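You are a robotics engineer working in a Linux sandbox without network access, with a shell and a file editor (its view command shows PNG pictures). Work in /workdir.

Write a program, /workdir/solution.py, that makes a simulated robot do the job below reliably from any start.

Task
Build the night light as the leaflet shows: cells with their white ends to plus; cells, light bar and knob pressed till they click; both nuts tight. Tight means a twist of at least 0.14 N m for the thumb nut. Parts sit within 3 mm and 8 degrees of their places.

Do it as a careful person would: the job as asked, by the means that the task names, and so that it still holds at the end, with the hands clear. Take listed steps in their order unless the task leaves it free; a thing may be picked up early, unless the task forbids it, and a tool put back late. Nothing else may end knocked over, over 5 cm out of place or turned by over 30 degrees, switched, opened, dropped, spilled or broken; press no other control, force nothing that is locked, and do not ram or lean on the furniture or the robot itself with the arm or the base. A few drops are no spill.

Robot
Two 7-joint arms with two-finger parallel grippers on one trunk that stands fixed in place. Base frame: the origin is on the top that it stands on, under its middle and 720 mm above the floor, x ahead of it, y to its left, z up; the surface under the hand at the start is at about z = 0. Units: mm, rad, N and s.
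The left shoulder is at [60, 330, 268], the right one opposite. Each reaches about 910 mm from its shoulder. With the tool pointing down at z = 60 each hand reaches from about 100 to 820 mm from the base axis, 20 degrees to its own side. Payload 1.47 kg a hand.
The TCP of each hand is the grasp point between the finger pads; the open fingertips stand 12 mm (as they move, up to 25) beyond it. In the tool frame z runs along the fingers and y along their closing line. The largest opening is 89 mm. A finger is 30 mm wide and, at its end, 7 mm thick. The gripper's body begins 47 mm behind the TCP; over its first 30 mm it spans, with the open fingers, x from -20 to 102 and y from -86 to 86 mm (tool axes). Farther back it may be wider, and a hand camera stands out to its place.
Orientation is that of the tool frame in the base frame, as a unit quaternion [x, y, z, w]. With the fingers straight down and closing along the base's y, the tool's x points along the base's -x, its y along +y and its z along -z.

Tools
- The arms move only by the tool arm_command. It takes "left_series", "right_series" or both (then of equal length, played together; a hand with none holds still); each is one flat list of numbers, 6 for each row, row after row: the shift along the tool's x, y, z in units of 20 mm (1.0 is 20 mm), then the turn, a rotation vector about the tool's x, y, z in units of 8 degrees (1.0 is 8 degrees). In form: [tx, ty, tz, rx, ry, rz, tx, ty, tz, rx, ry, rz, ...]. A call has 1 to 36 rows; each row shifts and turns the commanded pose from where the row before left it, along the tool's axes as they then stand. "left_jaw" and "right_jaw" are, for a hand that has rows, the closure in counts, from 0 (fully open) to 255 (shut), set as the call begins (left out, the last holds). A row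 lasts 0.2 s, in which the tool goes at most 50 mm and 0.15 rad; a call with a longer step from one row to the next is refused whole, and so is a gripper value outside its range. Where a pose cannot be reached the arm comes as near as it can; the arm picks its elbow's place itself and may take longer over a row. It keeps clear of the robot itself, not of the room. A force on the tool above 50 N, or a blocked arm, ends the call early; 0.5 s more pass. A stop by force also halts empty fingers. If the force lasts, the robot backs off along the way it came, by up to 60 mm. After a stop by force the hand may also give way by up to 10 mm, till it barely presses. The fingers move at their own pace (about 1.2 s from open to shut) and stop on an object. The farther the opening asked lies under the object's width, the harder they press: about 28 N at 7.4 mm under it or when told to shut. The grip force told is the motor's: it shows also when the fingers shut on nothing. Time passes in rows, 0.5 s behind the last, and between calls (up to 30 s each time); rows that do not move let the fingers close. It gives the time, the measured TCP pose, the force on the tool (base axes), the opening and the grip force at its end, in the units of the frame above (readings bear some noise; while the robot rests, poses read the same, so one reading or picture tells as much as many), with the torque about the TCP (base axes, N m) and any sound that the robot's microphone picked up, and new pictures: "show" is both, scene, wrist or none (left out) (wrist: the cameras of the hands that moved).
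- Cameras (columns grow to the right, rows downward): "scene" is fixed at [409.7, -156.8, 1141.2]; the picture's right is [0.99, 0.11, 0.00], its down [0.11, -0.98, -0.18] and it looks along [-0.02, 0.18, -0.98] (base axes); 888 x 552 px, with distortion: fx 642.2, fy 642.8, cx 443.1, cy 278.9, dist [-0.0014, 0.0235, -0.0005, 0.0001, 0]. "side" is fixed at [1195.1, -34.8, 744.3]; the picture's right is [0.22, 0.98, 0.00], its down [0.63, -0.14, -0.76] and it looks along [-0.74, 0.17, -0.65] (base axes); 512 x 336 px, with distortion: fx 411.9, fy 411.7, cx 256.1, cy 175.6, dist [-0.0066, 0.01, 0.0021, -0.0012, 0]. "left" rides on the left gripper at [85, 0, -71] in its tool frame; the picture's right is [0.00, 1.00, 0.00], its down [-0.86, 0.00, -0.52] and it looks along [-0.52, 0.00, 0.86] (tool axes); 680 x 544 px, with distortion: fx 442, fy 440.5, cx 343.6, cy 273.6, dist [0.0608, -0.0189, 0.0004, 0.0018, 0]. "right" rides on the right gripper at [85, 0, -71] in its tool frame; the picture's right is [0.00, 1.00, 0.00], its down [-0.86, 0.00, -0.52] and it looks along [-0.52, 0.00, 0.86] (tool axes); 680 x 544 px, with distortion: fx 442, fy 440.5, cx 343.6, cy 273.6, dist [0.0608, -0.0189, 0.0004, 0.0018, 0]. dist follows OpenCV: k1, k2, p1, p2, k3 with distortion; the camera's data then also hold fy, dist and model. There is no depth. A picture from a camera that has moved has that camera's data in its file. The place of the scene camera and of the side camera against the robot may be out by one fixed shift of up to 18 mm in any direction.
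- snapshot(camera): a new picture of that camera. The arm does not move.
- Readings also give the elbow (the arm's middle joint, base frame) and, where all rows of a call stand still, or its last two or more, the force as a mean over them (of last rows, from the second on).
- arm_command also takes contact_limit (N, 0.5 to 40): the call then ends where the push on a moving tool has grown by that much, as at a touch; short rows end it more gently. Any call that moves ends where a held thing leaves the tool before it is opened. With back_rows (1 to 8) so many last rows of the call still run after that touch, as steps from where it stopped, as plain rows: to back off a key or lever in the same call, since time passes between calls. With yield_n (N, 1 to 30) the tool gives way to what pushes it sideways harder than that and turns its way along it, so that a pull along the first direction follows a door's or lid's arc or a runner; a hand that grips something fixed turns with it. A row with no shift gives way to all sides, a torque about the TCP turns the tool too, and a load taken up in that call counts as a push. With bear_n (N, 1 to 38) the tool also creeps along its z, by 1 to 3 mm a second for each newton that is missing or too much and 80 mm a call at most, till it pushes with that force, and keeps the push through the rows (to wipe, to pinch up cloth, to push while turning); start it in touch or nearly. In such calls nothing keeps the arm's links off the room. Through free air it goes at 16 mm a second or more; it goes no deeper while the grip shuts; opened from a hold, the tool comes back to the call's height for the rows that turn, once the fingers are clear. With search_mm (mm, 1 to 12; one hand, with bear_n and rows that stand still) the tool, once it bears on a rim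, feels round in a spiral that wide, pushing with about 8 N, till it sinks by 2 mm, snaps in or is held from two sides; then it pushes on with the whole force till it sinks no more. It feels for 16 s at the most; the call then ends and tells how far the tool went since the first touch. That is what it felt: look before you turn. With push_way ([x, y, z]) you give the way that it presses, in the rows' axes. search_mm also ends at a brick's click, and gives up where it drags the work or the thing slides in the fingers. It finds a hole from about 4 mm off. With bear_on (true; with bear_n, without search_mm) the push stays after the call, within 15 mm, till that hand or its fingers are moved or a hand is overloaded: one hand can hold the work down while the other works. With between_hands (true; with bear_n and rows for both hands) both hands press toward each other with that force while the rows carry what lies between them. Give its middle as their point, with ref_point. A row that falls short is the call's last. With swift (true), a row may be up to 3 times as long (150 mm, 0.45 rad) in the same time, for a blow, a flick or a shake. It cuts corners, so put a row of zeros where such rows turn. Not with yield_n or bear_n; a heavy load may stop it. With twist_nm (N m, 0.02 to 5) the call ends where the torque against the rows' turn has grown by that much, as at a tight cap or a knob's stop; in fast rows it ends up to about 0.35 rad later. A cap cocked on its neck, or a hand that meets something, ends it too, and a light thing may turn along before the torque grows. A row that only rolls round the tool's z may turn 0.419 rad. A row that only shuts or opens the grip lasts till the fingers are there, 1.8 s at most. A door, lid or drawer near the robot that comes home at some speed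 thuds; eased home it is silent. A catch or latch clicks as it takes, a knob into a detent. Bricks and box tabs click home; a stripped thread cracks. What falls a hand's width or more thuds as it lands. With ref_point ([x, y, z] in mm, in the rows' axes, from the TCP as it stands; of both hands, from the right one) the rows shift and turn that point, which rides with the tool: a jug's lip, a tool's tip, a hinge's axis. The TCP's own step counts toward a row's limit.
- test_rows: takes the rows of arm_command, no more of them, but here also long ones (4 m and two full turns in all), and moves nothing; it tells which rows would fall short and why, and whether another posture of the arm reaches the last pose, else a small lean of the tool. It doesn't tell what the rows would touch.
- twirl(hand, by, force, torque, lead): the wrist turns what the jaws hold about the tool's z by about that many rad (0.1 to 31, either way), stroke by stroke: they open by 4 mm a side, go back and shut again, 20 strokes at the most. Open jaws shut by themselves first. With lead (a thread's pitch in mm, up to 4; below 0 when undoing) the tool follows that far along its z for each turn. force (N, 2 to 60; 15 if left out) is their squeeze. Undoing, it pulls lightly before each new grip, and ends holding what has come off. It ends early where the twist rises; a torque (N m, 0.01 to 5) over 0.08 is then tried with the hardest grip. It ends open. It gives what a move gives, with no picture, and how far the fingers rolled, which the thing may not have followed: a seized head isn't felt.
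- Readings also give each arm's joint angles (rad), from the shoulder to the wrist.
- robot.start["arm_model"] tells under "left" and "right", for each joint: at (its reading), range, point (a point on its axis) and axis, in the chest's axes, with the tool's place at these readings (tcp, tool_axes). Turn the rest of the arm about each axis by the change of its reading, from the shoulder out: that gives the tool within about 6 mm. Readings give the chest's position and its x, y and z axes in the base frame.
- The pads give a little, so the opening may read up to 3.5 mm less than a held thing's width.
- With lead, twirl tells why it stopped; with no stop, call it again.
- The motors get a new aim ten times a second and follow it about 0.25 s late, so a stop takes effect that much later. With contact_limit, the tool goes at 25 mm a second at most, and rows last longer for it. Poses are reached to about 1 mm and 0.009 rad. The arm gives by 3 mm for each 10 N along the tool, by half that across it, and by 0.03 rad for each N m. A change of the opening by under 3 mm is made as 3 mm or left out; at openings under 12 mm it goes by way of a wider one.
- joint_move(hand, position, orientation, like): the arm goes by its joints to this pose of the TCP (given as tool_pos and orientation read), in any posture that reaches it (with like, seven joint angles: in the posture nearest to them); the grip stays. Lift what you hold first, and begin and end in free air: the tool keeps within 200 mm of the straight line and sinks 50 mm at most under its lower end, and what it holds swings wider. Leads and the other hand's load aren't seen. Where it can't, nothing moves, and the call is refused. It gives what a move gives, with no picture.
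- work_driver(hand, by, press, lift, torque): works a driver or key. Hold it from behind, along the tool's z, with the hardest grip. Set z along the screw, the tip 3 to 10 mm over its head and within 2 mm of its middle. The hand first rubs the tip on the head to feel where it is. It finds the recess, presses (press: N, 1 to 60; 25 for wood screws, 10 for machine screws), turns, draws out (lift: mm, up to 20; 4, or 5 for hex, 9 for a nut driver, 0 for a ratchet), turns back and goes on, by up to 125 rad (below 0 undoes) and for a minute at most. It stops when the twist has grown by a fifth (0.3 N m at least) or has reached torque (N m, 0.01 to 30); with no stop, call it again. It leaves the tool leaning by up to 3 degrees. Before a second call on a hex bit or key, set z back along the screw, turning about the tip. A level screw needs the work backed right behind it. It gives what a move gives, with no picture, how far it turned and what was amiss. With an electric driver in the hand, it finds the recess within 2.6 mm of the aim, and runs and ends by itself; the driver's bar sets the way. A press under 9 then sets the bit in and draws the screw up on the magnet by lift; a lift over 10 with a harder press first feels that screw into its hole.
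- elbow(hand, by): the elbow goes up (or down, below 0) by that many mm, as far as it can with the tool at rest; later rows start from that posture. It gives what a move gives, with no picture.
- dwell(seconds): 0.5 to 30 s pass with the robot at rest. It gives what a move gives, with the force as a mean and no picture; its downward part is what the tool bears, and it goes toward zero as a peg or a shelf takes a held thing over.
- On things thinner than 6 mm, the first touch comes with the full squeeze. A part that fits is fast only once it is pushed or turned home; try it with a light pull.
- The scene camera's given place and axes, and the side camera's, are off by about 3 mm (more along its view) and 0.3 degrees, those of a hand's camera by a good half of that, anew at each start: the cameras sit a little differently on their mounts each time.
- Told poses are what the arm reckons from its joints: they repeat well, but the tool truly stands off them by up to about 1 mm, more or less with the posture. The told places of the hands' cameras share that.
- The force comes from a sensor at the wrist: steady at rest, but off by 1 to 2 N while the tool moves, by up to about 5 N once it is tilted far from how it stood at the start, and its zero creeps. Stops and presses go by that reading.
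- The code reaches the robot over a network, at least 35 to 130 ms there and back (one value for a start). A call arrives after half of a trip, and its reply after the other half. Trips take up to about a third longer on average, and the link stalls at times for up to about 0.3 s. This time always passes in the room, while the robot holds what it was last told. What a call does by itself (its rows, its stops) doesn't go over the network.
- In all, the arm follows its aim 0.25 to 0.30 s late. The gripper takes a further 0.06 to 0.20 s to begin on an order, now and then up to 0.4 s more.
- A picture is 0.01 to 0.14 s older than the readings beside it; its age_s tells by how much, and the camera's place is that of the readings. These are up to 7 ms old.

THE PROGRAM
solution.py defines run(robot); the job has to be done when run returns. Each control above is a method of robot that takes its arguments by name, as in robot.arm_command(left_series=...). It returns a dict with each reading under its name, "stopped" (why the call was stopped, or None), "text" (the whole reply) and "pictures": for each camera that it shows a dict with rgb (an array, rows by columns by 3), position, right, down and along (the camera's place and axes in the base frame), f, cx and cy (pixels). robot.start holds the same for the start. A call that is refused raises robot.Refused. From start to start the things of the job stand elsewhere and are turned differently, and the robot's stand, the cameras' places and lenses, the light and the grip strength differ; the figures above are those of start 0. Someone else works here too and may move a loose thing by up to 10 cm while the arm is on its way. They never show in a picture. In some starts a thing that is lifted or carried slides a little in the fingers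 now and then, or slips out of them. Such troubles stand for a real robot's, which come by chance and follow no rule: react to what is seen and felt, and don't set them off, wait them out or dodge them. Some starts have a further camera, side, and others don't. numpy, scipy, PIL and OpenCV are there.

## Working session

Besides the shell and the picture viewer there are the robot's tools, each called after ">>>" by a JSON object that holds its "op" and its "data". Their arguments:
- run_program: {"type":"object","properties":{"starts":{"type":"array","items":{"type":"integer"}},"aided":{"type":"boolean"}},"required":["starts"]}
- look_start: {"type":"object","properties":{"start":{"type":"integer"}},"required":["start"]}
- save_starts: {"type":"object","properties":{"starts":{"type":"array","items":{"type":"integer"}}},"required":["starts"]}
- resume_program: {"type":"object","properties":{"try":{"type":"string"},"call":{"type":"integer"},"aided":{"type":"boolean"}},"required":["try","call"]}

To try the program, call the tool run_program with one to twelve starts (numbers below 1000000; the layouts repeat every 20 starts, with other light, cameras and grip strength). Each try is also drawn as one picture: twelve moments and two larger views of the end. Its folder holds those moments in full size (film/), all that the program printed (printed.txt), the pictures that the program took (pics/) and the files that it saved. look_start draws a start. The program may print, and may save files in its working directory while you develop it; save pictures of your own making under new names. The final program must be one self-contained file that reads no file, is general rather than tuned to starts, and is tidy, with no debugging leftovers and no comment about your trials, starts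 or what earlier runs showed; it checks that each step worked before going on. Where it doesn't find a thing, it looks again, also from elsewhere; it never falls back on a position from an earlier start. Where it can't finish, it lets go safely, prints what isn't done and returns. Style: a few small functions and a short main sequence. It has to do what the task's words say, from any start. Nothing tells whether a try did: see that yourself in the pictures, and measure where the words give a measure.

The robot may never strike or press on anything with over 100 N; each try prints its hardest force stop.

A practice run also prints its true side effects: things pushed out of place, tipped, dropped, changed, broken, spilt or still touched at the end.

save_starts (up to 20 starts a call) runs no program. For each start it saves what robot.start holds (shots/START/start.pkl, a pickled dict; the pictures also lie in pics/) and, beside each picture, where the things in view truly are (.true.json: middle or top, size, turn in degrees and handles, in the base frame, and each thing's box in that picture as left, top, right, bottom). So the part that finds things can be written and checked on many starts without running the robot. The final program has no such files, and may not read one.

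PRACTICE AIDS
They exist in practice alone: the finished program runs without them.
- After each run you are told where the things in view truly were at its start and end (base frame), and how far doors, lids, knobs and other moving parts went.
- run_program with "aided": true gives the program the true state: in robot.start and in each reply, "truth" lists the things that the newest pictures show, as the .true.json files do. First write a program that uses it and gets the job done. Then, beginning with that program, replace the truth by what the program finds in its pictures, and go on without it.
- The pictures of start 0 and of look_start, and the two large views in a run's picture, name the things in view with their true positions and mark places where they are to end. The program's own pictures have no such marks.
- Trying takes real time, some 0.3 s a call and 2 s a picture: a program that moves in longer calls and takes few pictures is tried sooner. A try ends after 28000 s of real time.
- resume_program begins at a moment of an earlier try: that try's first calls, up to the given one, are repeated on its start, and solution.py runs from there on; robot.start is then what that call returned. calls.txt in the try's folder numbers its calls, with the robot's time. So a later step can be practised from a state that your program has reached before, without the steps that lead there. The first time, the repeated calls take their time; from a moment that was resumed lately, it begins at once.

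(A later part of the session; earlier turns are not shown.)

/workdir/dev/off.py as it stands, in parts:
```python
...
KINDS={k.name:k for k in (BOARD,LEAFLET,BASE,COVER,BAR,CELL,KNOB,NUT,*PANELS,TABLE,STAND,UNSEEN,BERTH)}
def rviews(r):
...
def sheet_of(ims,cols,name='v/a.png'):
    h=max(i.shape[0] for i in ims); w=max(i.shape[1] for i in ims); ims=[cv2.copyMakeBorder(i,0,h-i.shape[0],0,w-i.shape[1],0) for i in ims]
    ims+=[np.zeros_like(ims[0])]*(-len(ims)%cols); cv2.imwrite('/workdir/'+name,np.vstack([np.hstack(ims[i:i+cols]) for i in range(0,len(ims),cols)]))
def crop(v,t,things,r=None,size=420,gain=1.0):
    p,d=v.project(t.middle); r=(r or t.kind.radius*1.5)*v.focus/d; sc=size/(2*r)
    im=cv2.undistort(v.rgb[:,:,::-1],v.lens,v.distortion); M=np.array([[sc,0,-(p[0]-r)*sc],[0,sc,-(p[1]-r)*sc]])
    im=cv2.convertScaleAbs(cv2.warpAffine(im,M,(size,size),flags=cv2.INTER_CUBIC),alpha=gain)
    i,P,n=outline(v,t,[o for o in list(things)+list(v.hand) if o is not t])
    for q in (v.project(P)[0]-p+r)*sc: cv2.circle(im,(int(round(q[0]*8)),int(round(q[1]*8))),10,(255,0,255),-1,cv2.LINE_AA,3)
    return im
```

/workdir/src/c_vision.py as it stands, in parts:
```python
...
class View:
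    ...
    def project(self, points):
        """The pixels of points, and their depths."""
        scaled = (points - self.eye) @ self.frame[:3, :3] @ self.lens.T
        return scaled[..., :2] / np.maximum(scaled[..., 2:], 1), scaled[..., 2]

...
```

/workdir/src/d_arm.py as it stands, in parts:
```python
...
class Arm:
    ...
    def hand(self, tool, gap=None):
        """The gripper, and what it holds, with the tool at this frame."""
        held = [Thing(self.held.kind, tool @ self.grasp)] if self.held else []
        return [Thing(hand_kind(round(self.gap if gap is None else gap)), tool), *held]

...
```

```bash
cd /workdir && cat src/f_steps.py; cat dev/dbg.py; cat mk.sh lg.sh fk.sh
```

```text
# ---------------------------------------------------------------------------------------------------------- handling

def grips(width, height, beyond, offsets=(0,), tilts=(0,), rolls=(0,), yaws=(0, pi)):
    """Grips across a part, as cost, width and tool frame; the fingertips go so far beyond a point at that height."""
    return [(abs(offset) / 15 + 4 * abs(tilt) + 3 * abs(roll), width,
             downward((0, 0, height), yaw, tilt) @ pose(turn=(roll, 0, 0))
             @ pose((offset, 0, beyond + 0.27 * width * abs(roll) - tip_reach(width))))
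            for yaw, offset, tilt, roll in product(yaws, offsets, tilts, rolls)]


def either_way(*values):
    return [0, *values, *-np.array(values)]


def righting_grips(width, height):
    """Grips on a round part from any side, costed by how far from upright the hand can set it down."""
    return [(abs(offset) / 15 + 15 * max(0, tilt - 1.15, -0.7 - tilt), *grips(width, height, 4, [offset], [tilt])[0][1:])
            for offset, tilt in product(either_way(4, 8), np.arange(-2.8, 3.3, 0.2))]


# turns leave a part the same; grips serve to build it in, spare grips only to move it to a free spot;
# entry is how far above its seat it may first meet something, and slack how far above the seat it rests unpressed.
Handling = namedtuple("Handling", "turns grips spare entry slack")
ROUND = [pose(turn=(0, 0, angle)) for angle in np.arange(24) * pi / 12]
ROLLED = [pose((0, 0, 6.9), (angle, 0, 0)) @ pose((0, 0, -6.9)) for angle in either_way(0.15)]
HANDLING = {
    CELL: Handling(ROLLED, grips(13.8, 6.9, 3.5, either_way(6, 12), either_way(0.15, 0.3)),
                   grips(13.8, 6.9, 3.5, either_way(18, 26), either_way(0.3)) + grips(13.8, 6.9, -0.5, either_way(8), (0.4, -0.4))
                   + grips(49, 6.9, 3.5, either_way(4, 9), yaws=(pi / 2, -pi / 2)), 13, 8.5),
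    BAR: Handling(BOTH_WAYS, grips(35.8, 9.9, 4.3, either_way(15, 30), either_way(0.15), either_way(0.2, 0.4)),
                  grips(35.8, 9.9, 4.3, either_way(50), either_way(0.15), either_way(0.2, 0.4)), 8, 6),
    COVER: Handling([np.eye(4)], grips(59, 26, 10, either_way(15)), grips(59, 30, 5, either_way(35)), 49, 2),
    NUT: Handling(ROUND, grips(22, 9.5, 4.5, either_way(4, 8), yaws=[0]), righting_grips(22, 9.5), 11, 7),
    KNOB: Handling(ROUND, grips(21, 9, 4, either_way(4, 8), yaws=[0]), righting_grips(21, 8), 11, 5),
    **{kind: Handling([np.eye(4)], grips(4, height, 5), [], 9, 2.5) for kind, height in zip(PANELS, (23, 66, 96))},
}
Plan = namedtuple("Plan", "cost arm width gap grip take_turn put_turn", defaults=[None] * 6)


def rate_tool(bench, tool, gap, thing):
    """The cost of having the tool at this frame, for leaning and for being near anything but the thing."""
    lean, room = pi - lean_of(tool), 4 * (lean_of(tool) > pi - 1)
    for back in (0, 20):
        room = room > 0.3 and bench.room([Thing(hand_kind(round(gap)), tool @ pose((0, 0, -back)))], room, thing)
    return (4 - room) ** 2 / 3 + 3 * lean + 10 * max(0, lean - 0.3) if room > 0.3 else np.inf


def cheapest(bench, tools, gap, thing):
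    """For each arm, the cost and the index of the cheapest among these tool frames."""
    best = {arm: (np.inf, 0) for arm in bench.arms}
    for (cost, n), arm in product(sorted((rate_tool(bench, tool, gap, thing) + bench.whim(), n) for n, tool in enumerate(tools)), best):
        if cost < best[arm][0]:
            best[arm] = min(best[arm], (cost + bench.strain(arm, tools[n]), n))
    return best


def plan_grip(bench, thing, target=None):
    """The best way to take the thing and put it at the target; with no target, to take it only."""
    handling, best = HANDLING[thing.kind], Plan(np.inf)
    options = [(cost + extra, width, width + play, grip) for play, extra in ((13, 0), (7, 1.5))
               for cost, width, grip in handling.grips + handling.spare * (target is None)]
    for cost, width, gap, grip in sorted(options, key=lambda option: option[0]):
        if cost > best.cost:
            break
        takes = cheapest(bench, [thing.frame @ turn @ grip for turn in handling.turns], gap, thing)
        puts = dict.fromkeys(takes, (0, 0))
        if target is not None and cost + min(takes.values())[0] < best.cost:
            tools = [raised(target, handling.slack) @ turn @ grip for turn in handling.turns]
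            puts = cheapest(bench, tools, width + 8, thing)
        for arm in bench.arms:
            total = cost + takes[arm][0] + puts[arm][0] + 0.7 * (arm is not bench.out)
            if total < best.cost:
                best = Plan(total, arm, width, gap, grip, handling.turns[takes[arm][1]], handling.turns[puts[arm][1]])
    return best


def pick(bench, thing, plan):
    """Takes the thing after a last look at it, and lifts it."""
    arm, name = plan.arm, thing.kind.name
    arm.grip(plan.gap)
    bench.travel(arm, thing.frame @ plan.take_turn @ plan.grip @ pose((0, 0, -45)))
    belief = stiffness((3, 3, 0.5), (0.01, 0.01, 0.03))
    thing.frame, support = fit(thing.kind, thing.frame, belief, [arm.look()], bench.others(thing))
    if support < LIKELY:
        raise Trouble(f"the {name} is not where it was")
    goal = thing.frame @ plan.take_turn @ plan.grip
    arm.reach(goal @ pose((0, 0, -26 if thing.kind in (COVER, *PANELS) else -16)))
    if arm.touch(goal[:3, 2] * (inv(arm.tool) @ goal)[2, 3]):
        arm.move(raised(arm.aim, 0.7))
    deep_enough = (inv(arm.tool) @ goal)[2, 3] < 2.5
    if deep_enough:
        arm.grip(0)
    if not deep_enough or not -4 < arm.gap - plan.width < 2:
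        arm.grip(plan.gap)
        arm.move(goal @ pose((0, 0, -45)))
        raise Trouble(f"the {name} was not caught")
    in_hand = inv(arm.tool) @ thing.frame @ plan.take_turn
    arm.held, arm.taken_at = thing, arm.aim
    arm.grasp = moved(in_hand, (0, -apply(in_hand, thing.kind.middle)[1], 0))
    arm.move(raised(arm.aim, 20), 4)
    arm.move(raised(arm.aim, 30))


def free_spot(bench, arm):
    """A tool frame that has the held part on a free spot of the board, as upright as the hand can turn it."""
    held, spots = Thing(arm.held.kind, arm.grasp), apply(bench.board.frame, grid(np.arange(-250, 251, 25), np.arange(-110, 111, 22), [0]))
    tilt = min(np.arange(-0.4, 0.86, 0.05), key=lambda tilt: lean_of(downward((0, 0, 0), 0, tilt) @ held.frame))
    for spot in sorted(spots, key=lambda spot: norm(spot - (440, 0, 0)) + norm(spot - arm.tool[:3, 3]) / 2):
        if bench.room([Thing(CLEARING, pose(spot))], 4) < 4:
            continue
        tools = [downward((0, 0, 0), yaw, tilt) for yaw in np.arange(12) * pi / 6]
        for tool in sorted(tools, key=lambda tool: norm(turn_of(inv(arm.tool) @ tool))):
            lowest = min(apply(part.frame, part.kind.surface)[:, 2].min() for part in arm.hand(tool))
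            tool = moved(tool, (*(spot - apply(tool, held.middle))[:2], BOARD_TOP - lowest))
            if bench.room(arm.hand(raised(tool, 8), arm.gap + 10), 7) >= 7 and bench.strain(arm, tool) < 3:
                return tool
    raise Trouble("there is no free spot")


def set_down(bench, arm, tool):
    """Lowers the held part till it rests, with the tool near this frame, and lets go."""
    bench.travel(arm, raised(tool, 35))
    arm.reach(raised(tool, 14))
    arm.touch((0, 0, -18))
    release(arm)


def refit_held(bench, arm, view):
    """Measures how the part sits in the fingers."""
    kind, tool = arm.held.kind, view.hand[0].frame
    belief, held = stiffness((3, 0.4, 1.5), (0.1 if kind is BAR else 0.005, 0.03, 0.004), tool), view.hand.pop()
    frame, support = fit(kind, held.frame, belief, [view], [], (4, 2.5, 1.5, 0.8))
    view.hand.append(Thing(kind, frame))
    arm.grasp = inv(tool) @ frame
    return support


def put(bench, arm, anchor, seat):
    """Lowers the held part into its seat, which is given in the anchor's frame, and leaves it gripped."""
    handling = HANDLING[arm.held.kind]

    def goal(height):
        return raised(anchor.frame @ seat @ inv(arm.grasp), height)

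    def aside():
        options = [goal(handling.entry + 30) @ pose((0, side, 0)) for side in (-45, 45)]
        return max(options, key=lambda tool: (bench.posture(arm, tool) is not None, bench.room(arm.hand(tool), 20),
                                              anchor.local(tool[:3, 3])[1]))

    bench.travel(arm, aside())
    views = [arm.look()]
    refit_held(bench, arm, views[0])
    if not bench.refit(anchor, views, reaches=(8, 5, 3, 1.5, 0.8)):
        raise Trouble("the base is not where it was")
    for offset in [(0, 0), (1, 0), (-1, 0), (0, 1), (0, -1), (2, 0), (-2, 0)]:
        bench.travel(arm, goal(handling.entry + 12))
        views = [views[0], arm.look()]
        refit_held(bench, arm, views[1])
        bench.refit(anchor, views, reaches=(2, 1.5, 0.8))
        arm.reach(goal(handling.entry + 2) @ pose((*offset, 0)))
        for _ in range(3):
            arm.touch((0, 0, (goal(-3) - arm.tool)[2, 3]))
            if (arm.tool - goal(0))[2, 3] < handling.slack:
                return
            arm.push(4)
        arm.move(raised(arm.aim, handling.entry + 8), 4)
    raise Trouble(f"the {arm.held.kind.name} does not go in")


def release(arm):
    """Opens the fingers a little and draws them back."""
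    arm.held.frame, arm.held = arm.tool @ arm.grasp, None
    arm.grip(max(arm.gap + 10, 14))
    arm.move(arm.aim @ pose((0, 0, -55)))


def come_over(bench, thing, gap, depth):
    """Brings the handiest arm over the thing; returns it, and the tool frame with the fingertips so deep under its top."""
    place = np.r_[thing.middle[:2], thing.middle[2] + thing.kind.half[2] - depth + tip_reach(gap)]
    tools = [downward(place, yaw_of(bench.built[0].frame) + n * pi / 2) for n in range(4)]
    best = cheapest(bench, tools, gap, thing)
    arm = min(best, key=lambda arm: best[arm][0] + 0.7 * (arm is not bench.out))
    tool = tools[best[arm][1]]
    arm.grip(gap)
    bench.travel(arm, raised(tool, 40))
    arm.reach(raised(tool, depth + 5))
    return arm, tool


def press(bench, thing):
    """Presses the part with shut fingers till it clicks."""
    arm, tool = come_over(bench, thing, 0, 0)
    clicks = arm.clicks
    touched = arm.touch((0, 0, -10))
    for force in range(5, 45 * touched, 5):
        arm.push(force)
        if arm.clicks > clicks and force >= 20:
            break
    arm.push(5)
    arm.push(0)
    arm.move(raised(arm.aim, 45))
    return touched


def tighten(bench, nut):
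    """Screws the nut down stroke by stroke till it is tight, bearing on it to hold the base still."""
    arm, tool = come_over(bench, nut, 32, 9)
    tight = False
    if not arm.touch((0, 0, -14)):
        for _ in range(16):
            arm.roll(-2 - arm.inward * arm.joints[6])
            arm.grip(0)
            if abs(arm.gap - 21.5) > 2:
                break
            arm.push(6)
            arm.push(14)
            if arm.roll(4, 0.12, 0.8, twist_nm=0.06):
                arm.push(14)
                arm.push(22)
                tight = arm.roll(0.8, 0.02, 0.8, twist_nm=0.2)
            arm.push(0)
            arm.grip(32)
            if tight:
                break
    arm.grip(32)
    arm.move(raised(arm.tool, 45))
    return tight


# --------------------------------------------------------------------------------------------------------------- job

STEPS = [
    (CELL, BASE, (29.5, 18, 14.1)), (CELL, BASE, (-29.5, 18, 14.1)), (BAR, BASE, (0, 18, 23)), (COVER, BASE, (0, 18, 10)),
    (NUT, BASE, (-84, 18, 48)), (NUT, BASE, (84, 18, 48)), (KNOB, BASE, (0, -30, 14)),
    *[(kind, COVER, (0, y, 30)) for kind, y in zip(PANELS, (-15, 0, 15))],
]
FASTEN = {CELL: press, BAR: press, KNOB: press, NUT: tighten}


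def height_in_seat(thing, target):
    """How far the part stands above its seat; infinite where it is not in the seat's mouth, or the wrong way round."""
    miss = thing.middle - apply(target, thing.kind.middle)
    askew = min(norm(turn_of(inv(target @ turn) @ thing.frame)) for turn in HANDLING[thing.kind].turns)
    return miss[2] if norm(miss[:2]) < 2.8 and askew < 0.25 and -3 < miss[2] < HANDLING[thing.kind].slack else np.inf


def bring(bench, thing, anchor, seat):
    """Puts the part in its seat; where it cannot be gripped as that needs, it first goes to a free spot."""
    direct, detour = plan_grip(bench, thing, anchor.frame @ seat), plan_grip(bench, thing)
    plan = direct if direct.cost < detour.cost + 5 else detour
    if not plan.arm:
        raise Trouble(f"no grip was found for the {thing.kind.name}")
    pick(bench, thing, plan)
    if plan is direct:
        put(bench, plan.arm, anchor, seat @ plan.put_turn)
        plan.arm.grasp = plan.arm.grasp @ inv(plan.put_turn)
        release(plan.arm)
    else:
        set_down(bench, plan.arm, free_spot(bench, plan.arm))


def let_go(bench):
    """Puts a part that is still in the fingers back where it was taken, or failing that down where it is."""
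    arm = bench.out
    try:
        if arm.held:
            set_down(bench, arm, arm.taken_at)
    except Trouble:
        if arm.held:
            arm.touch((0, 0, -arm.tool[2, 3]))
            release(arm)


def install(bench, kind, anchor, seat):
    """Brings a part of this kind to its seat and fastens it, till a look shows it there. Tells whether it is."""
    thing, fastened, bench.setbacks = max(bench.loose(kind), key=lambda thing: thing.middle[2]), False, 0
    for _ in range(14):
        try:
            bench.locate(thing)
            height = height_in_seat(thing, anchor.frame @ seat)
            if height < 2.5 and (fastened or kind not in FASTEN):
                bench.built.append(thing)
                return True
            if height < np.inf:
                fastened = FASTEN[kind](bench, thing)
            else:
                fastened = False
                bring(bench, thing, anchor, seat)
        except Trouble as trouble:
            print(trouble)
            let_go(bench)
            bench.setbacks += 1
            if bench.setbacks > 4:
                break
            bench.locate(bench.built[0])
    return False


def run(robot):
    bench = Bench(robot)
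    bench.take_stock()
    for kind, anchor_kind, place in STEPS:
        anchor = next(thing for thing in bench.built if thing.kind is anchor_kind)
        if not install(bench, kind, anchor, pose(place)):
            print("not done:", kind.name)
            break
    bench.park(bench.out)


# ---- debugging appendix (not part of the final program)
import time as _time, traceback as _tb, pickle as _pk
_LOG = open("log.txt", "w", buffering=1)
_S = dict(calls=0, clock=0.0, truth={}, views=[], t0=_time.time())
_NAMES = {'board': 'board', 'leaflet': 'leaflet', 'base': 'light base', 'light bar': 'bar', 'thumb nut': 'nut'}
def _f(a, n=1): return '[' + ' '.join(f'{x:.{n}f}' for x in np.ravel(a)) + ']'
def _log(*a): print(f"#{_S['calls']} {_S['clock']:.0f}s", *a, file=_LOG)
def _fr(kind, F): return f"{_f(apply(F, kind.middle))} yaw {np.degrees(np.arctan2(-F[0,1], F[1,1])):.1f} lean {np.degrees(lean_of(F)):.1f}"
def _vs(kind, F):
    c = [t for t in _S['truth'].get(_NAMES.get(kind.name, kind.name), [])]
    if not c: return ''
    t = min(c, key=lambda t: norm(t['centre'] - apply(F, kind.middle)))
    return f" | d {_f(apply(F, kind.middle) - t['centre'])} yaw {t['yaw']:.0f} tilt {t['tilt']}"
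class _Robot:
    def __init__(s, robot): s.r = robot; s.start = robot.start; s.note(robot.start)
    def note(s, r):
        _S['clock'] = r.get('clock', _S['clock'])
        for k in ('board', 'leaflet', 'light base', 'cover', 'bar', 'nut', 'cell', 'knob', 'forest panel', 'mountain panel', 'sun panel'):
            c = [t for t in r.get('truth', []) if k in t['name'].replace('night light kit', 'kit')]
            if c: _S['truth'][k] = c
    def __getattr__(s, name):
        def call(**k):
            _S['calls'] += 1
            try: r = getattr(s.r, name)(**k)
            except s.r.Refused as e:
                _log('REFUSED', name, e); raise
            s.note(r)
            x = ' | '.join(l for l in r['text'].split('\n') if l and not l.startswith(('left_', 'right_', 'chest', 'clock', 'left joints', 'right joints', 'picture')))
            if x and (r['stopped'] or 'heard' in x or 'reach' in x): _log('    >>', x[:200])
            return r
        return s.r.Refused if name == 'Refused' else call
def _wrap(owner, name, after):
    g = globals(); f = g[name] if owner is None else getattr(owner, name)
    def w(*a, **k):
        t = _time.process_time(); r = f(*a, **k); m = after(r, *a, **k)
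        dt = _time.process_time() - t
        if m: _log(m + (f' ({dt:.0f} cpu)' if dt > 3 else ''))
        return r
    if owner is None: g[name] = w
    else: setattr(owner, name, w)
def _st(a): return f"{a.side[0]} {_f(a.tool[:3,3])} gap {a.gap} F {_f(a.force - a.zero)} Mz {a.moment[2]}"
_wrap(None, 'search', lambda r, kind, views, others: f"search {kind.name} {r[0][1]:.2f} {_fr(kind, r[0][0].frame)}{_vs(kind, r[0][0].frame)}")
_settle = settle
def settle(kind, guesses, views, others, reaches):
    r = _settle(kind, guesses, views, others, reaches); _S['support'] = r[1]; _S['found'] = r[0].frame; return r
_wrap(Bench, 'refit', lambda r, b, t, views, *a, **k: f"  refit {t.kind.name} n{len(views)} {_S['support']:.2f} {_fr(t.kind, _S['found'])}{_vs(t.kind, _S['found'])}")
_fit = fit
def fit(*a, **k):
    r = _fit(*a, **k); _S['fit'] = r; return r
_wrap(None, 'refit_held', lambda r, b, a, v: f"  held {r:.2f} in tool {_f(apply(a.grasp, a.held.kind.middle))} turn {_f(np.degrees(turn_of(a.grasp @ inv(_S['held0']))))} {_fr(a.held.kind, v.hand[1].frame)}{_vs(a.held.kind, v.hand[1].frame)}")
_wrap(None, 'plan_grip', lambda r, b, t, *a: f"plan {t.kind.name} {'direct' if a else 'detour'} {r.cost:.1f} " + (f"{r.arm.side} gap {r.gap:.0f} grip {_f(r.grip[:3,3])} z {_f(r.grip[:3,2],2)} tool z {_f((t.frame @ r.take_turn @ r.grip)[:3,2],2)}" if r.arm else ''))
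_wrap(None, 'release', lambda r, a: "released")
_wrap(None, 'height_in_seat', lambda r, t, T: f"seat? {t.kind.name} {r:.1f} miss {_f(t.middle - apply(T, t.kind.middle))}")
def _picked(r, b, t, p):
    a = p.arm; _S['held0'] = a.grasp; return f"picked {t.kind.name} last look {_S['fit'][1]:.2f} {_fr(t.kind, t.frame)} in tool {_f(apply(a.grasp, t.kind.middle))} gap {a.gap} F {_f(a.force - a.zero)}"
_wrap(None, 'pick', _picked)
_wrap(Bench, 'follow', lambda r, b, a, g: f"   go {a.side[0]} {_f(g[:3,3],0)} q {_f(a.joints)} links {b.link_room(a, a.joints):.0f}")
_wrap(Arm, 'reach', lambda r, a, g: f"   reach err {_f((a.tool - g)[:3,3])} {_st(a)}")
_wrap(Arm, 'touch', lambda r, a, s: f"   touch {r} {_st(a)}")
_wrap(Arm, 'push', lambda r, a, f: f"   push {f} {_st(a)}")
_wrap(Arm, 'roll', lambda r, a, ang, *x, **k: f"   roll {ang:.2f} {r} yaw {yaw_of(a.tool):.2f} j1 {a.joints[0]:.1f} j7 {a.joints[6]:.2f} links {_S['bench'].link_room(a, a.joints):.0f} {_st(a)}")
_wrap(Arm, 'calibrate', lambda r, a, v: f"calibrate {_f((a.camera - CAMERA)[:3,3], 2)} {_S['fit'][1]:.2f}")
_wrap(None, 'install', lambda r, b, k, *a: f"=== {'DONE' if r else 'FAILED'} {k.name}")
def _looked(v, a):
    _S['views'].append(dict(call=_S['calls'], side=a.side, frame=v.frame, tool=a.tool, gap=a.gap, held=a.held and (a.held.kind.name, a.grasp),
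        things=[(t.kind.name, t.frame) for t in _S['bench'].others()], truth=a.reply.get('truth')))
    _pk.dump(_S['views'], open('views.pkl', 'wb'))
_wrap(Arm, 'look', _looked)
_wrap(Bench, '__init__', lambda r, b, robot: _S.update(bench=b))
_Ti = Trouble.__init__
def _ti(s, m): _log('!!! TROUBLE', m); _Ti(s, m)
Trouble.__init__ = _ti
_run = run
def run(robot):
    try: _run(_Robot(robot))
    except Exception:
        _log(_tb.format_exc()); print('CRASH', _tb.format_exc()[-300:])
    _log(f'END real {_time.time() - _S["t0"]:.0f} cpu {_time.process_time():.0f}')
#!/bin/bash
cd /workdir
if [ "$1" = final ]; then cat src/*.py > solution.py; else cat src/*.py dev/dbg.py $1 > solution.py; fi
python -m pyflakes solution.py 2>/dev/null; python -c "import ast;ast.parse(open('solution.py').read())"; wc -l solution.py
#!/bin/bash
# lg.sh RUNPREFIX [grep -v pattern]
for d in /workdir/runs/$1*; do echo "== $d"; grep -Ev "${2:-^$}" $d/log.txt | cut -c1-${3:-220}; done
cd /workdir; (OMP_NUM_THREADS=1 python dev/fake.py 1 2 3 4 5 6 7 8 9 10 > v/o1.txt 2>&1 &  OMP_NUM_THREADS=1 python dev/fake.py 11 12 13 14 15 16 17 18 19 > v/o2.txt 2>&1; wait); cat v/o1.txt v/o2.txt
```

```bash
cd /workdir && ls runs | tail -8; grep -v "search\|calibrate" runs/014_start44/log.txt | cut -c1-170 | sed -n 1,200p | awk '/DONE cell/{f=1} f' | head -60
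```

```text
012_start61
012_start63
013_start44
014_start44
014_start45
014_start56
014_start59
014_start61
#61 115s === DONE cell (4 cpu)
#63 121s    go l [193 -280 80] q [1.2 0.6 0.0 1.6 0.4 0.9 1.6] links 45
#67 128s    go l [260 470 420] q [0.6 -1.0 -0.5 2.0 -0.5 2.0 0.7] links 45
#69 131s    go r [209 -365 127] q [-0.5 -0.9 0.0 3.0 0.2 1.3 0.5] links 45
#70 132s   refit cell n2 0.82 [167.2 -295.3 6.9] yaw 137.0 lean 3.9 | d [0.2 -0.3 -0.1] yaw 137 tilt 164
#70 132s seat? cell inf miss [-238.5 -274.5 -23.7]
#70 132s plan cell direct 7.7 left gap 21 grip [-12.0 -0.0 28.7] z [0.00 0.00 -1.00] tool z [-0.09 -0.11 -0.99]
#70 132s plan cell detour 6.4 left gap 27 grip [-18.0 -0.0 28.7] z [0.00 0.00 -1.00] tool z [-0.09 -0.11 -0.99]
#73 139s    go r [260 -470 420] q [-0.6 -0.7 0.0 2.1 0.0 1.8 -0.0] links 45
#76 143s REFUSED joint_move it found no way there; nothing moved
#77 151s     >> left hand out of reach, approached as far as the arm can: row 36 (row 36: the arm would meet the other arm; short by 6.0 mm and 0.0 rad)
#78 153s     >> the left upper arm leant on something, up to 51 N | hardest press of base, trunk or arm so far: 48 N | stops so far: 1 | stopped in row 1 (left hand): the
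#78 153s !!! TROUBLE the arm was stopped on its way
#80 157s    go l [464 -55 189] q [0.7 0.3 0.0 1.7 -0.0 1.1 -0.3] links 45
#82 161s    go l [397 -37 189] q [0.7 0.1 0.1 2.0 -0.0 1.0 -1.8] links 45
#83 162s   refit board n2 0.76 [417.6 8.1 12.6] yaw 45.2 lean 0.0 | d [0.6 1.1 -1.4] yaw 45 tilt 0
#83 162s   refit light bar n2 0.89 [374.0 -147.9 18.8] yaw 123.1 lean 25.0 | d [1.0 1.1 0.8] yaw -57 tilt 24
#83 162s   refit base n2 0.73 [439.3 -12.6 38.7] yaw 45.2 lean 0.0 | d [0.3 0.4 -0.3] yaw 45 tilt 0
#85 167s    go l [192 -281 81] q [1.3 0.6 0.0 1.6 0.4 0.9 1.6] links 45
#89 174s    go l [260 470 420] q [0.6 -1.0 -0.5 2.0 -0.5 2.0 0.7] links 45
#91 177s    go r [208 -366 128] q [-0.5 -0.9 0.0 3.0 0.2 1.3 0.5] links 45
#92 178s   refit cell n2 0.78 [167.2 -295.4 7.1] yaw 137.1 lean 2.4 | d [0.2 -0.4 0.1] yaw 137 tilt 164
#92 178s seat? cell inf miss [-238.5 -274.6 -23.6]
#92 178s plan cell direct 8.3 left gap 21 grip [-12.0 -0.0 28.7] z [0.00 0.00 -1.00] tool z [-0.10 -0.11 -0.99]
#92 178s plan cell detour 6.5 left gap 27 grip [-18.0 -0.0 28.7] z [0.00 0.00 -1.00] tool z [-0.10 -0.11 -0.99]
#95 185s    go r [260 -470 420] q [-0.6 -0.7 0.0 2.1 0.0 1.8 -0.0] links 45
#98 188s REFUSED joint_move it found no way there; nothing moved
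#101 198s REFUSED joint_move it found no way there; nothing moved
#102 200s    go l [182 -296 73] q [0.7 0.9 0.8 1.5 -0.6 0.9 0.9] links 21
#107 205s    reach err [0.9 -0.9 1.3] l [180.6 -300.1 45.8] gap 20.8 F [0.0 0.0 0.0] Mz -0.01
#108 208s    touch False l [180.6 -300.1 45.8] gap 20.8 F [-0.2 -0.3 0.2] Mz 0.0
#110 210s !!! TROUBLE the cell was not caught
#113 215s    go l [439 -61 189] q [0.8 0.3 0.0 1.8 -0.0 1.1 -0.8] links 45
#115 218s    go l [391 -13 189] q [0.7 0.1 0.1 2.1 -0.0 1.0 -2.3] links 45
#116 219s   refit board n2 0.66 [418.0 8.1 12.5] yaw 45.1 lean 0.0 | d [1.0 1.1 -1.5] yaw 45 tilt 0
#116 219s   refit light bar n2 0.85 [374.2 -148.0 18.6] yaw 123.3 lean 25.8 | d [1.2 1.0 0.6] yaw -57 tilt 24
#116 219s   refit base n2 0.67 [439.6 -12.7 38.7] yaw 45.1 lean 0.0 | d [0.6 0.3 -0.3] yaw 45 tilt 0
#118 226s    go l [192 -281 81] q [1.2 0.6 0.0 1.6 0.4 0.9 1.6] links 45
#122 232s    go l [260 470 420] q [0.6 -1.0 -0.5 2.0 -0.5 2.0 0.7] links 45
#123 234s    go r [238 -417 181] q [-0.6 -0.7 0.0 2.8 0.1 1.4 0.4] links 45
#124 235s   refit cell n2 0.76 [167.5 -295.1 7.0] yaw 137.4 lean 8.4 | d [0.5 -0.1 0.0] yaw 137 tilt 164
#124 235s seat? cell inf miss [-238.5 -274.3 -23.7]
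#124 235s plan cell direct 8.0 left gap 21 grip [-12.0 -0.0 28.7] z [0.00 0.00 -1.00] tool z [-0.09 -0.11 -0.99]
#124 235s plan cell detour 6.2 left gap 27 grip [-18.0 -0.0 28.7] z [0.00 0.00 -1.00] tool z [-0.09 -0.11 -0.99]
#126 238s    go r [260 -470 420] q [-0.6 -0.7 0.0 2.1 0.0 1.8 -0.0] links 45
#129 243s REFUSED joint_move it found no way there; nothing moved
#131 252s     >> left hand out of reach, approached as far as the arm can: row 1 (row 1: the arm would meet the other arm; short by 8.0 mm and 0.017 rad) | hardest press 
#132 252s REFUSED joint_move it found no way there; nothing moved
#133 254s    go l [182 -296 73] q [0.8 0.8 0.7 1.6 -0.5 0.9 0.9] links 31
#135 257s !!! TROUBLE the arm fell short
#136 257s REFUSED joint_move it found no way there; nothing moved
#139 263s    go l [464 -55 189] q [0.7 0.3 0.0 1.7 -0.0 1.1 -0.3] links 45
#141 267s    go l [441 -12 197] q [0.9 0.1 -0.1 2.0 -0.4 1.0 1.6] links 45
#142 268s   refit board n2 0.72 [417.4 7.7 12.7] yaw 45.3 lean 0.0 | d [0.4 0.7 -1.3] yaw 45 tilt 0
#142 268s   refit light bar n2 0.88 [374.1 -148.1 18.9] yaw 123.1 lean 24.9 | d [1.1 0.9 0.9] yaw -57 tilt 24
#142 268s   refit base n2 0.77 [439.4 -12.9 38.8] yaw 45.1 lean 0.0 | d [0.4 0.1 -0.2] yaw 45 tilt 0
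#144 271s    go l [193 -281 81] q [1.2 0.6 0.1 1.6 0.3 0.9 1.6] links 45
#146 273s REFUSED joint_move it found no way there; nothing moved
#147 275s     >> left hand out of reach, approached as far as the arm can: row 7 (row 7: the arm would meet the other arm; short by 6.0 mm and 0.07 rad) | hardest press o
#147 275s    go l [168 -214 128] q [1.4 0.4 -0.1 2.0 0.4 0.6 2.1] links 45
```

```bash
cd /workdir && awk '/DONE cell/{n++} n>=2' runs/014_start45/log.txt | grep -v "   go \|push" | cut -c1-170 | head -48
```

```text
#109 185s === DONE cell (4 cpu)
#113 191s   refit board n2 0.63 [489.6 0.3 12.6] yaw 90.1 lean 0.0 | d [-0.4 0.3 -1.4] yaw 90 tilt 0
#113 191s   refit light bar n2 0.90 [534.7 -161.3 20.1] yaw 11.0 lean 27.0 | d [-0.3 0.7 1.1] yaw -169 tilt 26
#113 191s seat? light bar inf miss [33.2 -159.4 -20.3]
#113 191s plan light bar direct 4.9 right gap 49 grip [0.0 -6.4 25.0] z [0.00 0.39 -0.92] tool z [0.03 -0.07 -1.00]
#113 191s plan light bar detour 2.2 right gap 49 grip [0.0 -6.4 25.0] z [0.00 0.39 -0.92] tool z [0.03 -0.07 -1.00]
#117 199s    reach err [0.1 -0.1 -0.2] r [533.6 -158.0 54.0] gap 48.4 F [0.0 0.0 0.0] Mz 0.01
#118 202s    touch False r [533.8 -158.9 38.8] gap 48.4 F [0.2 -0.2 0.6] Mz -0.01
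#121 211s !!! TROUBLE the light bar was not caught
#126 219s   refit board n2 0.74 [489.5 -0.3 12.9] yaw 90.0 lean 0.0 | d [-0.5 -0.3 -1.1] yaw 90 tilt 0
#126 219s   refit base n2 0.69 [519.5 -1.8 39.3] yaw 90.3 lean 0.0 | d [-0.5 -0.8 0.3] yaw 90 tilt 0
#130 225s   refit board n2 0.68 [489.5 0.1 12.9] yaw 90.0 lean 0.0 | d [-0.5 0.1 -1.1] yaw 90 tilt 0
#130 225s   refit light bar n2 0.91 [534.6 -161.1 19.7] yaw 12.6 lean 28.2 | d [-0.4 -0.1 0.7] yaw -167 tilt 28
#130 225s seat? light bar inf miss [33.1 -159.2 -21.0]
#130 225s plan light bar direct 5.8 right gap 49 grip [0.0 -6.4 25.0] z [0.00 0.39 -0.92] tool z [0.02 -0.09 -1.00]
#130 225s plan light bar detour 2.4 right gap 49 grip [0.0 6.4 25.0] z [-0.00 -0.39 -0.92] tool z [0.02 -0.09 -1.00]
#137 236s    reach err [-0.9 0.3 0.6] r [532.6 -156.7 54.3] gap 49.3 F [0.0 0.0 0.0] Mz 0.0
#138 239s     >> stopped in row 10 (right hand): the force on the tool changed by as much as was asked; the commanded pose now lies on the row's line, as far along as the
#138 239s    touch True r [533.7 -158.1 39.1] gap 49.3 F [-0.4 0.2 0.8] Mz 0.01
#142 249s !!! TROUBLE the light bar was not caught
#147 257s   refit board n2 0.65 [489.7 1.2 13.2] yaw 89.8 lean 0.0 | d [-0.3 1.2 -0.8] yaw 90 tilt 0
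#147 257s   refit base n2 0.75 [519.6 -1.4 39.3] yaw 90.2 lean 0.0 | d [-0.4 -0.4 0.3] yaw 90 tilt 0
#151 264s   refit board n2 0.55 [489.8 0.6 13.1] yaw 89.9 lean 0.0 | d [-0.2 0.6 -0.9] yaw 90 tilt 0
#151 264s   refit light bar n2 0.86 [534.9 -160.9 20.1] yaw 13.1 lean 28.8 | d [-0.1 0.1 1.1] yaw -167 tilt 28
#151 264s seat? light bar inf miss [33.3 -159.5 -20.6]
#151 264s plan light bar direct 6.6 right gap 49 grip [0.0 6.4 25.0] z [-0.00 -0.39 -0.92] tool z [0.03 -0.10 -0.99]
#151 264s plan light bar detour 3.3 right gap 49 grip [-15.0 6.4 25.0] z [-0.00 -0.39 -0.92] tool z [0.03 -0.10 -0.99]
#158 275s    reach err [-0.7 -0.4 0.3] r [533.0 -156.8 54.3] gap 48.7 F [0.0 0.0 0.0] Mz 0.0
#159 278s     >> stopped in row 10 (right hand): the force on the tool changed by as much as was asked; the commanded pose now lies on the row's line, as far along as the
#159 278s    touch True r [533.8 -157.5 39.4] gap 48.7 F [-0.3 0.0 1.2] Mz 0.01
#163 288s !!! TROUBLE the light bar was not caught
#168 296s   refit board n2 0.75 [489.7 0.2 13.2] yaw 90.0 lean 0.0 | d [-0.3 0.2 -0.8] yaw 90 tilt 0
#168 296s   refit base n2 0.69 [519.7 -1.8 39.3] yaw 90.2 lean 0.0 | d [-0.3 -0.8 0.3] yaw 90 tilt 0
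#172 302s   refit board n2 0.67 [489.6 0.3 13.0] yaw 90.0 lean 0.0 | d [-0.4 0.3 -1.0] yaw 90 tilt 0
#172 302s   refit light bar n2 0.92 [536.2 -160.6 19.6] yaw 13.0 lean 28.8 | d [0.2 0.4 0.6] yaw -167 tilt 28
#172 302s seat? light bar inf miss [34.5 -158.7 -21.1]
#172 302s plan light bar direct 7.3 right gap 49 grip [15.0 -6.4 25.0] z [0.00 0.39 -0.92] tool z [0.03 -0.10 -0.99]
#172 302s plan light bar detour 2.8 right gap 49 grip [0.0 6.4 25.0] z [-0.00 -0.39 -0.92] tool z [0.03 -0.10 -0.99]
#176 312s    reach err [0.3 0.1 -0.2] r [550.5 -152.4 53.5] gap 49.3 F [0.0 0.0 0.0] Mz 0.01
#177 315s    touch False r [550.5 -153.2 37.7] gap 49.3 F [0.3 0.2 0.1] Mz 0.0
#180 320s picked light bar last look 0.90 [536.7 -160.4 19.3] yaw 13.0 lean 29.0 in tool [15.4 0.0 19.0] gap 35.6 F [0.2 0.1 -0.9]
#184 326s   held 0.69 in tool [15.1 -0.8 20.2] turn [-0.7 -0.4 -0.1] [543.0 -1.6 95.4] yaw -89.8 lean 0.9 | d [1.0 -0.6 0.4] yaw 91 tilt 1
#184 326s   refit base n1 0.71 [520.1 -1.7 39.1] yaw 90.2 lean 0.0 | d [0.1 -0.7 0.1] yaw 90 tilt 0
#186 328s   held 0.78 in tool [15.5 -0.9 19.7] turn [-0.2 -0.1 -0.2] [501.9 -1.4 61.5] yaw -89.7 lean 0.4 | d [0.9 -0.4 0.5] yaw 90 tilt 0
#186 328s   refit base n2 0.82 [520.1 -1.8 38.8] yaw 90.1 lean 0.0 | d [0.1 -0.8 -0.2] yaw 90 tilt 0
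#187 330s    reach err [0.2 0.0 0.1] r [495.6 -17.3 68.8] gap 35.6 F [0.0 0.0 0.0] Mz 0.04
#188 331s     >> stopped in row 6 (right hand): the force on the tool changed by as much as was asked; the commanded pose now lies on the row's line, as far along as the 
#188 331s    touch True r [495.6 -17.2 60.6] gap 35.6 F [0.2 0.2 0.8] Mz 0.03
```

```bash
cd /workdir && ls runs/014_start45 runs/014_start45/pics | head -30; sed -n 117,123p runs/014_start45/calls.txt | cut -c1-300; cat dev/off.py; cat dev/r5.py
```

```text
runs/014_start45:
calls.txt
film
film.png
log.txt
pics
printed.txt
solution.py
views.pkl

runs/014_start45/pics:
000_left.json
000_left.png
000_right.json
000_right.png
000_scene.json
000_scene.png
000_side.json
000_side.png
007_right.json
007_right.png
009_right.json
009_right.png
016_left.json
016_left.png
018_left.json
018_left.png
022_left.json
022_left.png
025_left.json
117 199.2 s arm_command
118 201.6 s arm_command
119 207.2 s arm_command
120 209.4 s arm_command
121 211.2 s arm_command
122 212.1 s joint_move
123 214.4 s joint_move
"""offline helpers: load the program's pieces and the saved pictures"""
import sys,json,glob,re,time,os
sys.path.insert(0,'/workdir')
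exec(compile(''.join(open(f).read() for f in sorted(glob.glob('/workdir/src/*.py'))),'all','exec'),globals())
from mont import mont
CAM=np.eye(4); s_=0.517; c_=np.sqrt(1-s_**2)
CAM[:3,:3]=np.column_stack([(0,1,0),(-c_,0,-s_),(-s_,0,c_)]); CAM[:3,3]=(85,0,-70.5)
def rundir(r): return glob.glob(f'/workdir/runs/{r:03d}_*')[0] if isinstance(r,int) else '/workdir/runs/'+r
def pic(r,name):
    d=rundir(r); j=json.load(open(f'{d}/pics/{name}.json')); j['rgb']=cv2.imread(f'{d}/pics/{name}.png')[:,:,::-1].copy(); return j
def mkview(r,name,gap=89,shift=(0,0,0)):
    j=pic(r,name); F=np.eye(4); F[:3,:3]=Rotation.from_matrix(np.column_stack([j['right'],j['down'],j['along']])).as_matrix(); F[:3,3]=j['position']
    tool=F@inv(CAM); v=View(j,moved(F,tool[:3,:3]@shift),[Thing(hand_kind(gap),tool)]); v.name=name; v.tool=tool; return v
def shots(s):
    tags=[l.split('[')[0][5:].strip() for l in open(f'/workdir/runs/008_start{s}/printed.txt') if l.startswith('SHOT')]
    p=sorted(f.split('/')[-1][:-4] for f in glob.glob(f'/workdir/runs/008_start{s}/pics/*.png') if not f.split('/')[-1].startswith('000'))
    return list(zip(tags,p))
def truths(s):
    out={}
    for f in glob.glob(f'/workdir/shots/{s%20}/pics/*.true.json')+glob.glob(f'/workdir/shots/{s%20+20}/pics/*.true.json'):
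        for t in json.load(open(f))['things']: out[(t['name'],tuple(t['centre']))]=t
    return list(out.values())
def draw(v,things,sc=1.5,gain=1.0,only=None):
    im=cv2.undistort(v.rgb[:,:,::-1],v.lens,v.distortion); im=cv2.convertScaleAbs(cv2.resize(im,None,fx=sc,fy=sc,interpolation=cv2.INTER_CUBIC),alpha=gain)
    for t in (only or things):
        i,p,n=outline(v,t,[o for o in list(things)+list(v.hand) if o is not t])
        for q in (v.project(p)[0]+.5)*sc-.5: cv2.circle(im,(int(round(q[0]*8)),int(round(q[1]*8))),6,(255,0,255),-1,cv2.LINE_AA,3)
    return im
def yawd(F): return np.degrees(np.arctan2(F[1,0],F[0,0]))
def tilt_of(F): return np.degrees(np.arccos(np.clip(F[2,2],-1,1)))
STARTS=(41,42,45,46,48,50,51,54,55,57)
def calib(r,names):
    vs=[View(pic(r,n),CAM.copy(),[]) for n in names]
    F,s=fit(OPEN_FINGERS,np.eye(4),stiffness((3,3,3),(1e-5,)*3),vs,[],(5,4,3,2,1,.6))
    return -F[:3,3],s
def load(s):
    r=f'008_start{s}'; sh=shots(s); cal={c:calib(r,[p for t,p in sh[:6] if c in p]) for c in ('left','right')}
    return [(t,mkview(r,p,shift=cal[p[4:]][0])) for t,p in sh],cal
import pickle
KINDS={k.name:k for k in (BOARD,LEAFLET,BASE,COVER,BAR,CELL,KNOB,NUT,*PANELS,TABLE,STAND,UNSEEN,BERTH)}
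def rviews(r):
    out=[]
    names=sorted((f.split('/')[-1][:-4] for f in glob.glob(rundir(r)+'/pics/*.png') if '/000_' not in f),key=lambda n:int(n.split('_')[0]))
    for d,name in zip(pickle.load(open(rundir(r)+'/views.pkl','rb')),names):
        hand=[Thing(hand_kind(round(d['gap'])),d['tool'])]+([Thing(KINDS[d['held'][0]],d['tool']@d['held'][1])] if d['held'] else [])
        v=View(pic(r,name),d['frame'],hand); v.d=d; v.call=d['call']; v.things=[Thing(KINDS[n],F) for n,F in d['things'] if n in KINDS and n!='unseen']; out.append(v)
    for v in out:
        w=[w for w in out if w.d['side']==v.d['side']]
        if len(w)>2 and w.index(v)<2: v.frame=v.d['tool']@inv(w[-1].d['tool'])@w[-1].frame
    return out
def sheet_of(ims,cols,name='v/a.png'):
    h=max(i.shape[0] for i in ims); w=max(i.shape[1] for i in ims); ims=[cv2.copyMakeBorder(i,0,h-i.shape[0],0,w-i.shape[1],0) for i in ims]
    ims+=[np.zeros_like(ims[0])]*(-len(ims)%cols); cv2.imwrite('/workdir/'+name,np.vstack([np.hstack(ims[i:i+cols]) for i in range(0,len(ims),cols)]))
def crop(v,t,things,r=None,size=420,gain=1.0):
    p,d=v.project(t.middle); r=(r or t.kind.radius*1.5)*v.focus/d; sc=size/(2*r)
    im=cv2.undistort(v.rgb[:,:,::-1],v.lens,v.distortion); M=np.array([[sc,0,-(p[0]-r)*sc],[0,sc,-(p[1]-r)*sc]])
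    im=cv2.convertScaleAbs(cv2.warpAffine(im,M,(size,size),flags=cv2.INTER_CUBIC),alpha=gain)
    i,P,n=outline(v,t,[o for o in list(things)+list(v.hand) if o is not t])
    for q in (v.project(P)[0]-p+r)*sc: cv2.circle(im,(int(round(q[0]*8)),int(round(q[1]*8))),10,(255,0,255),-1,cv2.LINE_AA,3)
    return im
from off import *
r=sys.argv[1]; vs=rviews(r); calls=[int(c) for c in sys.argv[3:]]; kind=[k for n,k in KINDS.items() if sys.argv[2] in n][0]
ims=[]
for c in calls:
    i=int(np.argmin([abs(v.call-c) for v in vs])); v=vs[i]; T=vs[min(i+1,len(vs)-1)].things
    ims.append(draw(v,T,1.3,1.3,only=[t for t in T+v.hand[1:] if t.kind is kind or t in v.hand]))
sheet_of(ims,2)
```

```bash
cd /workdir && cat > dev/r6.py <<'E'
from off import *
# r6.py RUN kind size calls... : crops around a kind (pose from the following view's state), or the held part
r=sys.argv[1]; vs=rviews(r); size=int(sys.argv[3]); calls=[int(c) for c in sys.argv[4:]]; kind=[k for n,k in KINDS.items() if sys.argv[2] in n][0]
ims=[]
for c in calls:
    i=int(np.argmin([abs(v.call-c) for v in vs])); v=vs[i]; T=vs[min(i+1,len(vs)-1)].things
    t=min([t for t in T+v.hand[1:] if t.kind is kind],key=lambda t:norm(v.project(t.middle)[0]-(340,270)))
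    ims.append(crop(v,t,T,t.kind.radius*1.15,size,1.2))
sheet_of(ims,min(len(ims),1400//size))
E
python dev/r6.py 014_start45 "light bar" 600 111 113 116 184
```

```text
(no output)
```

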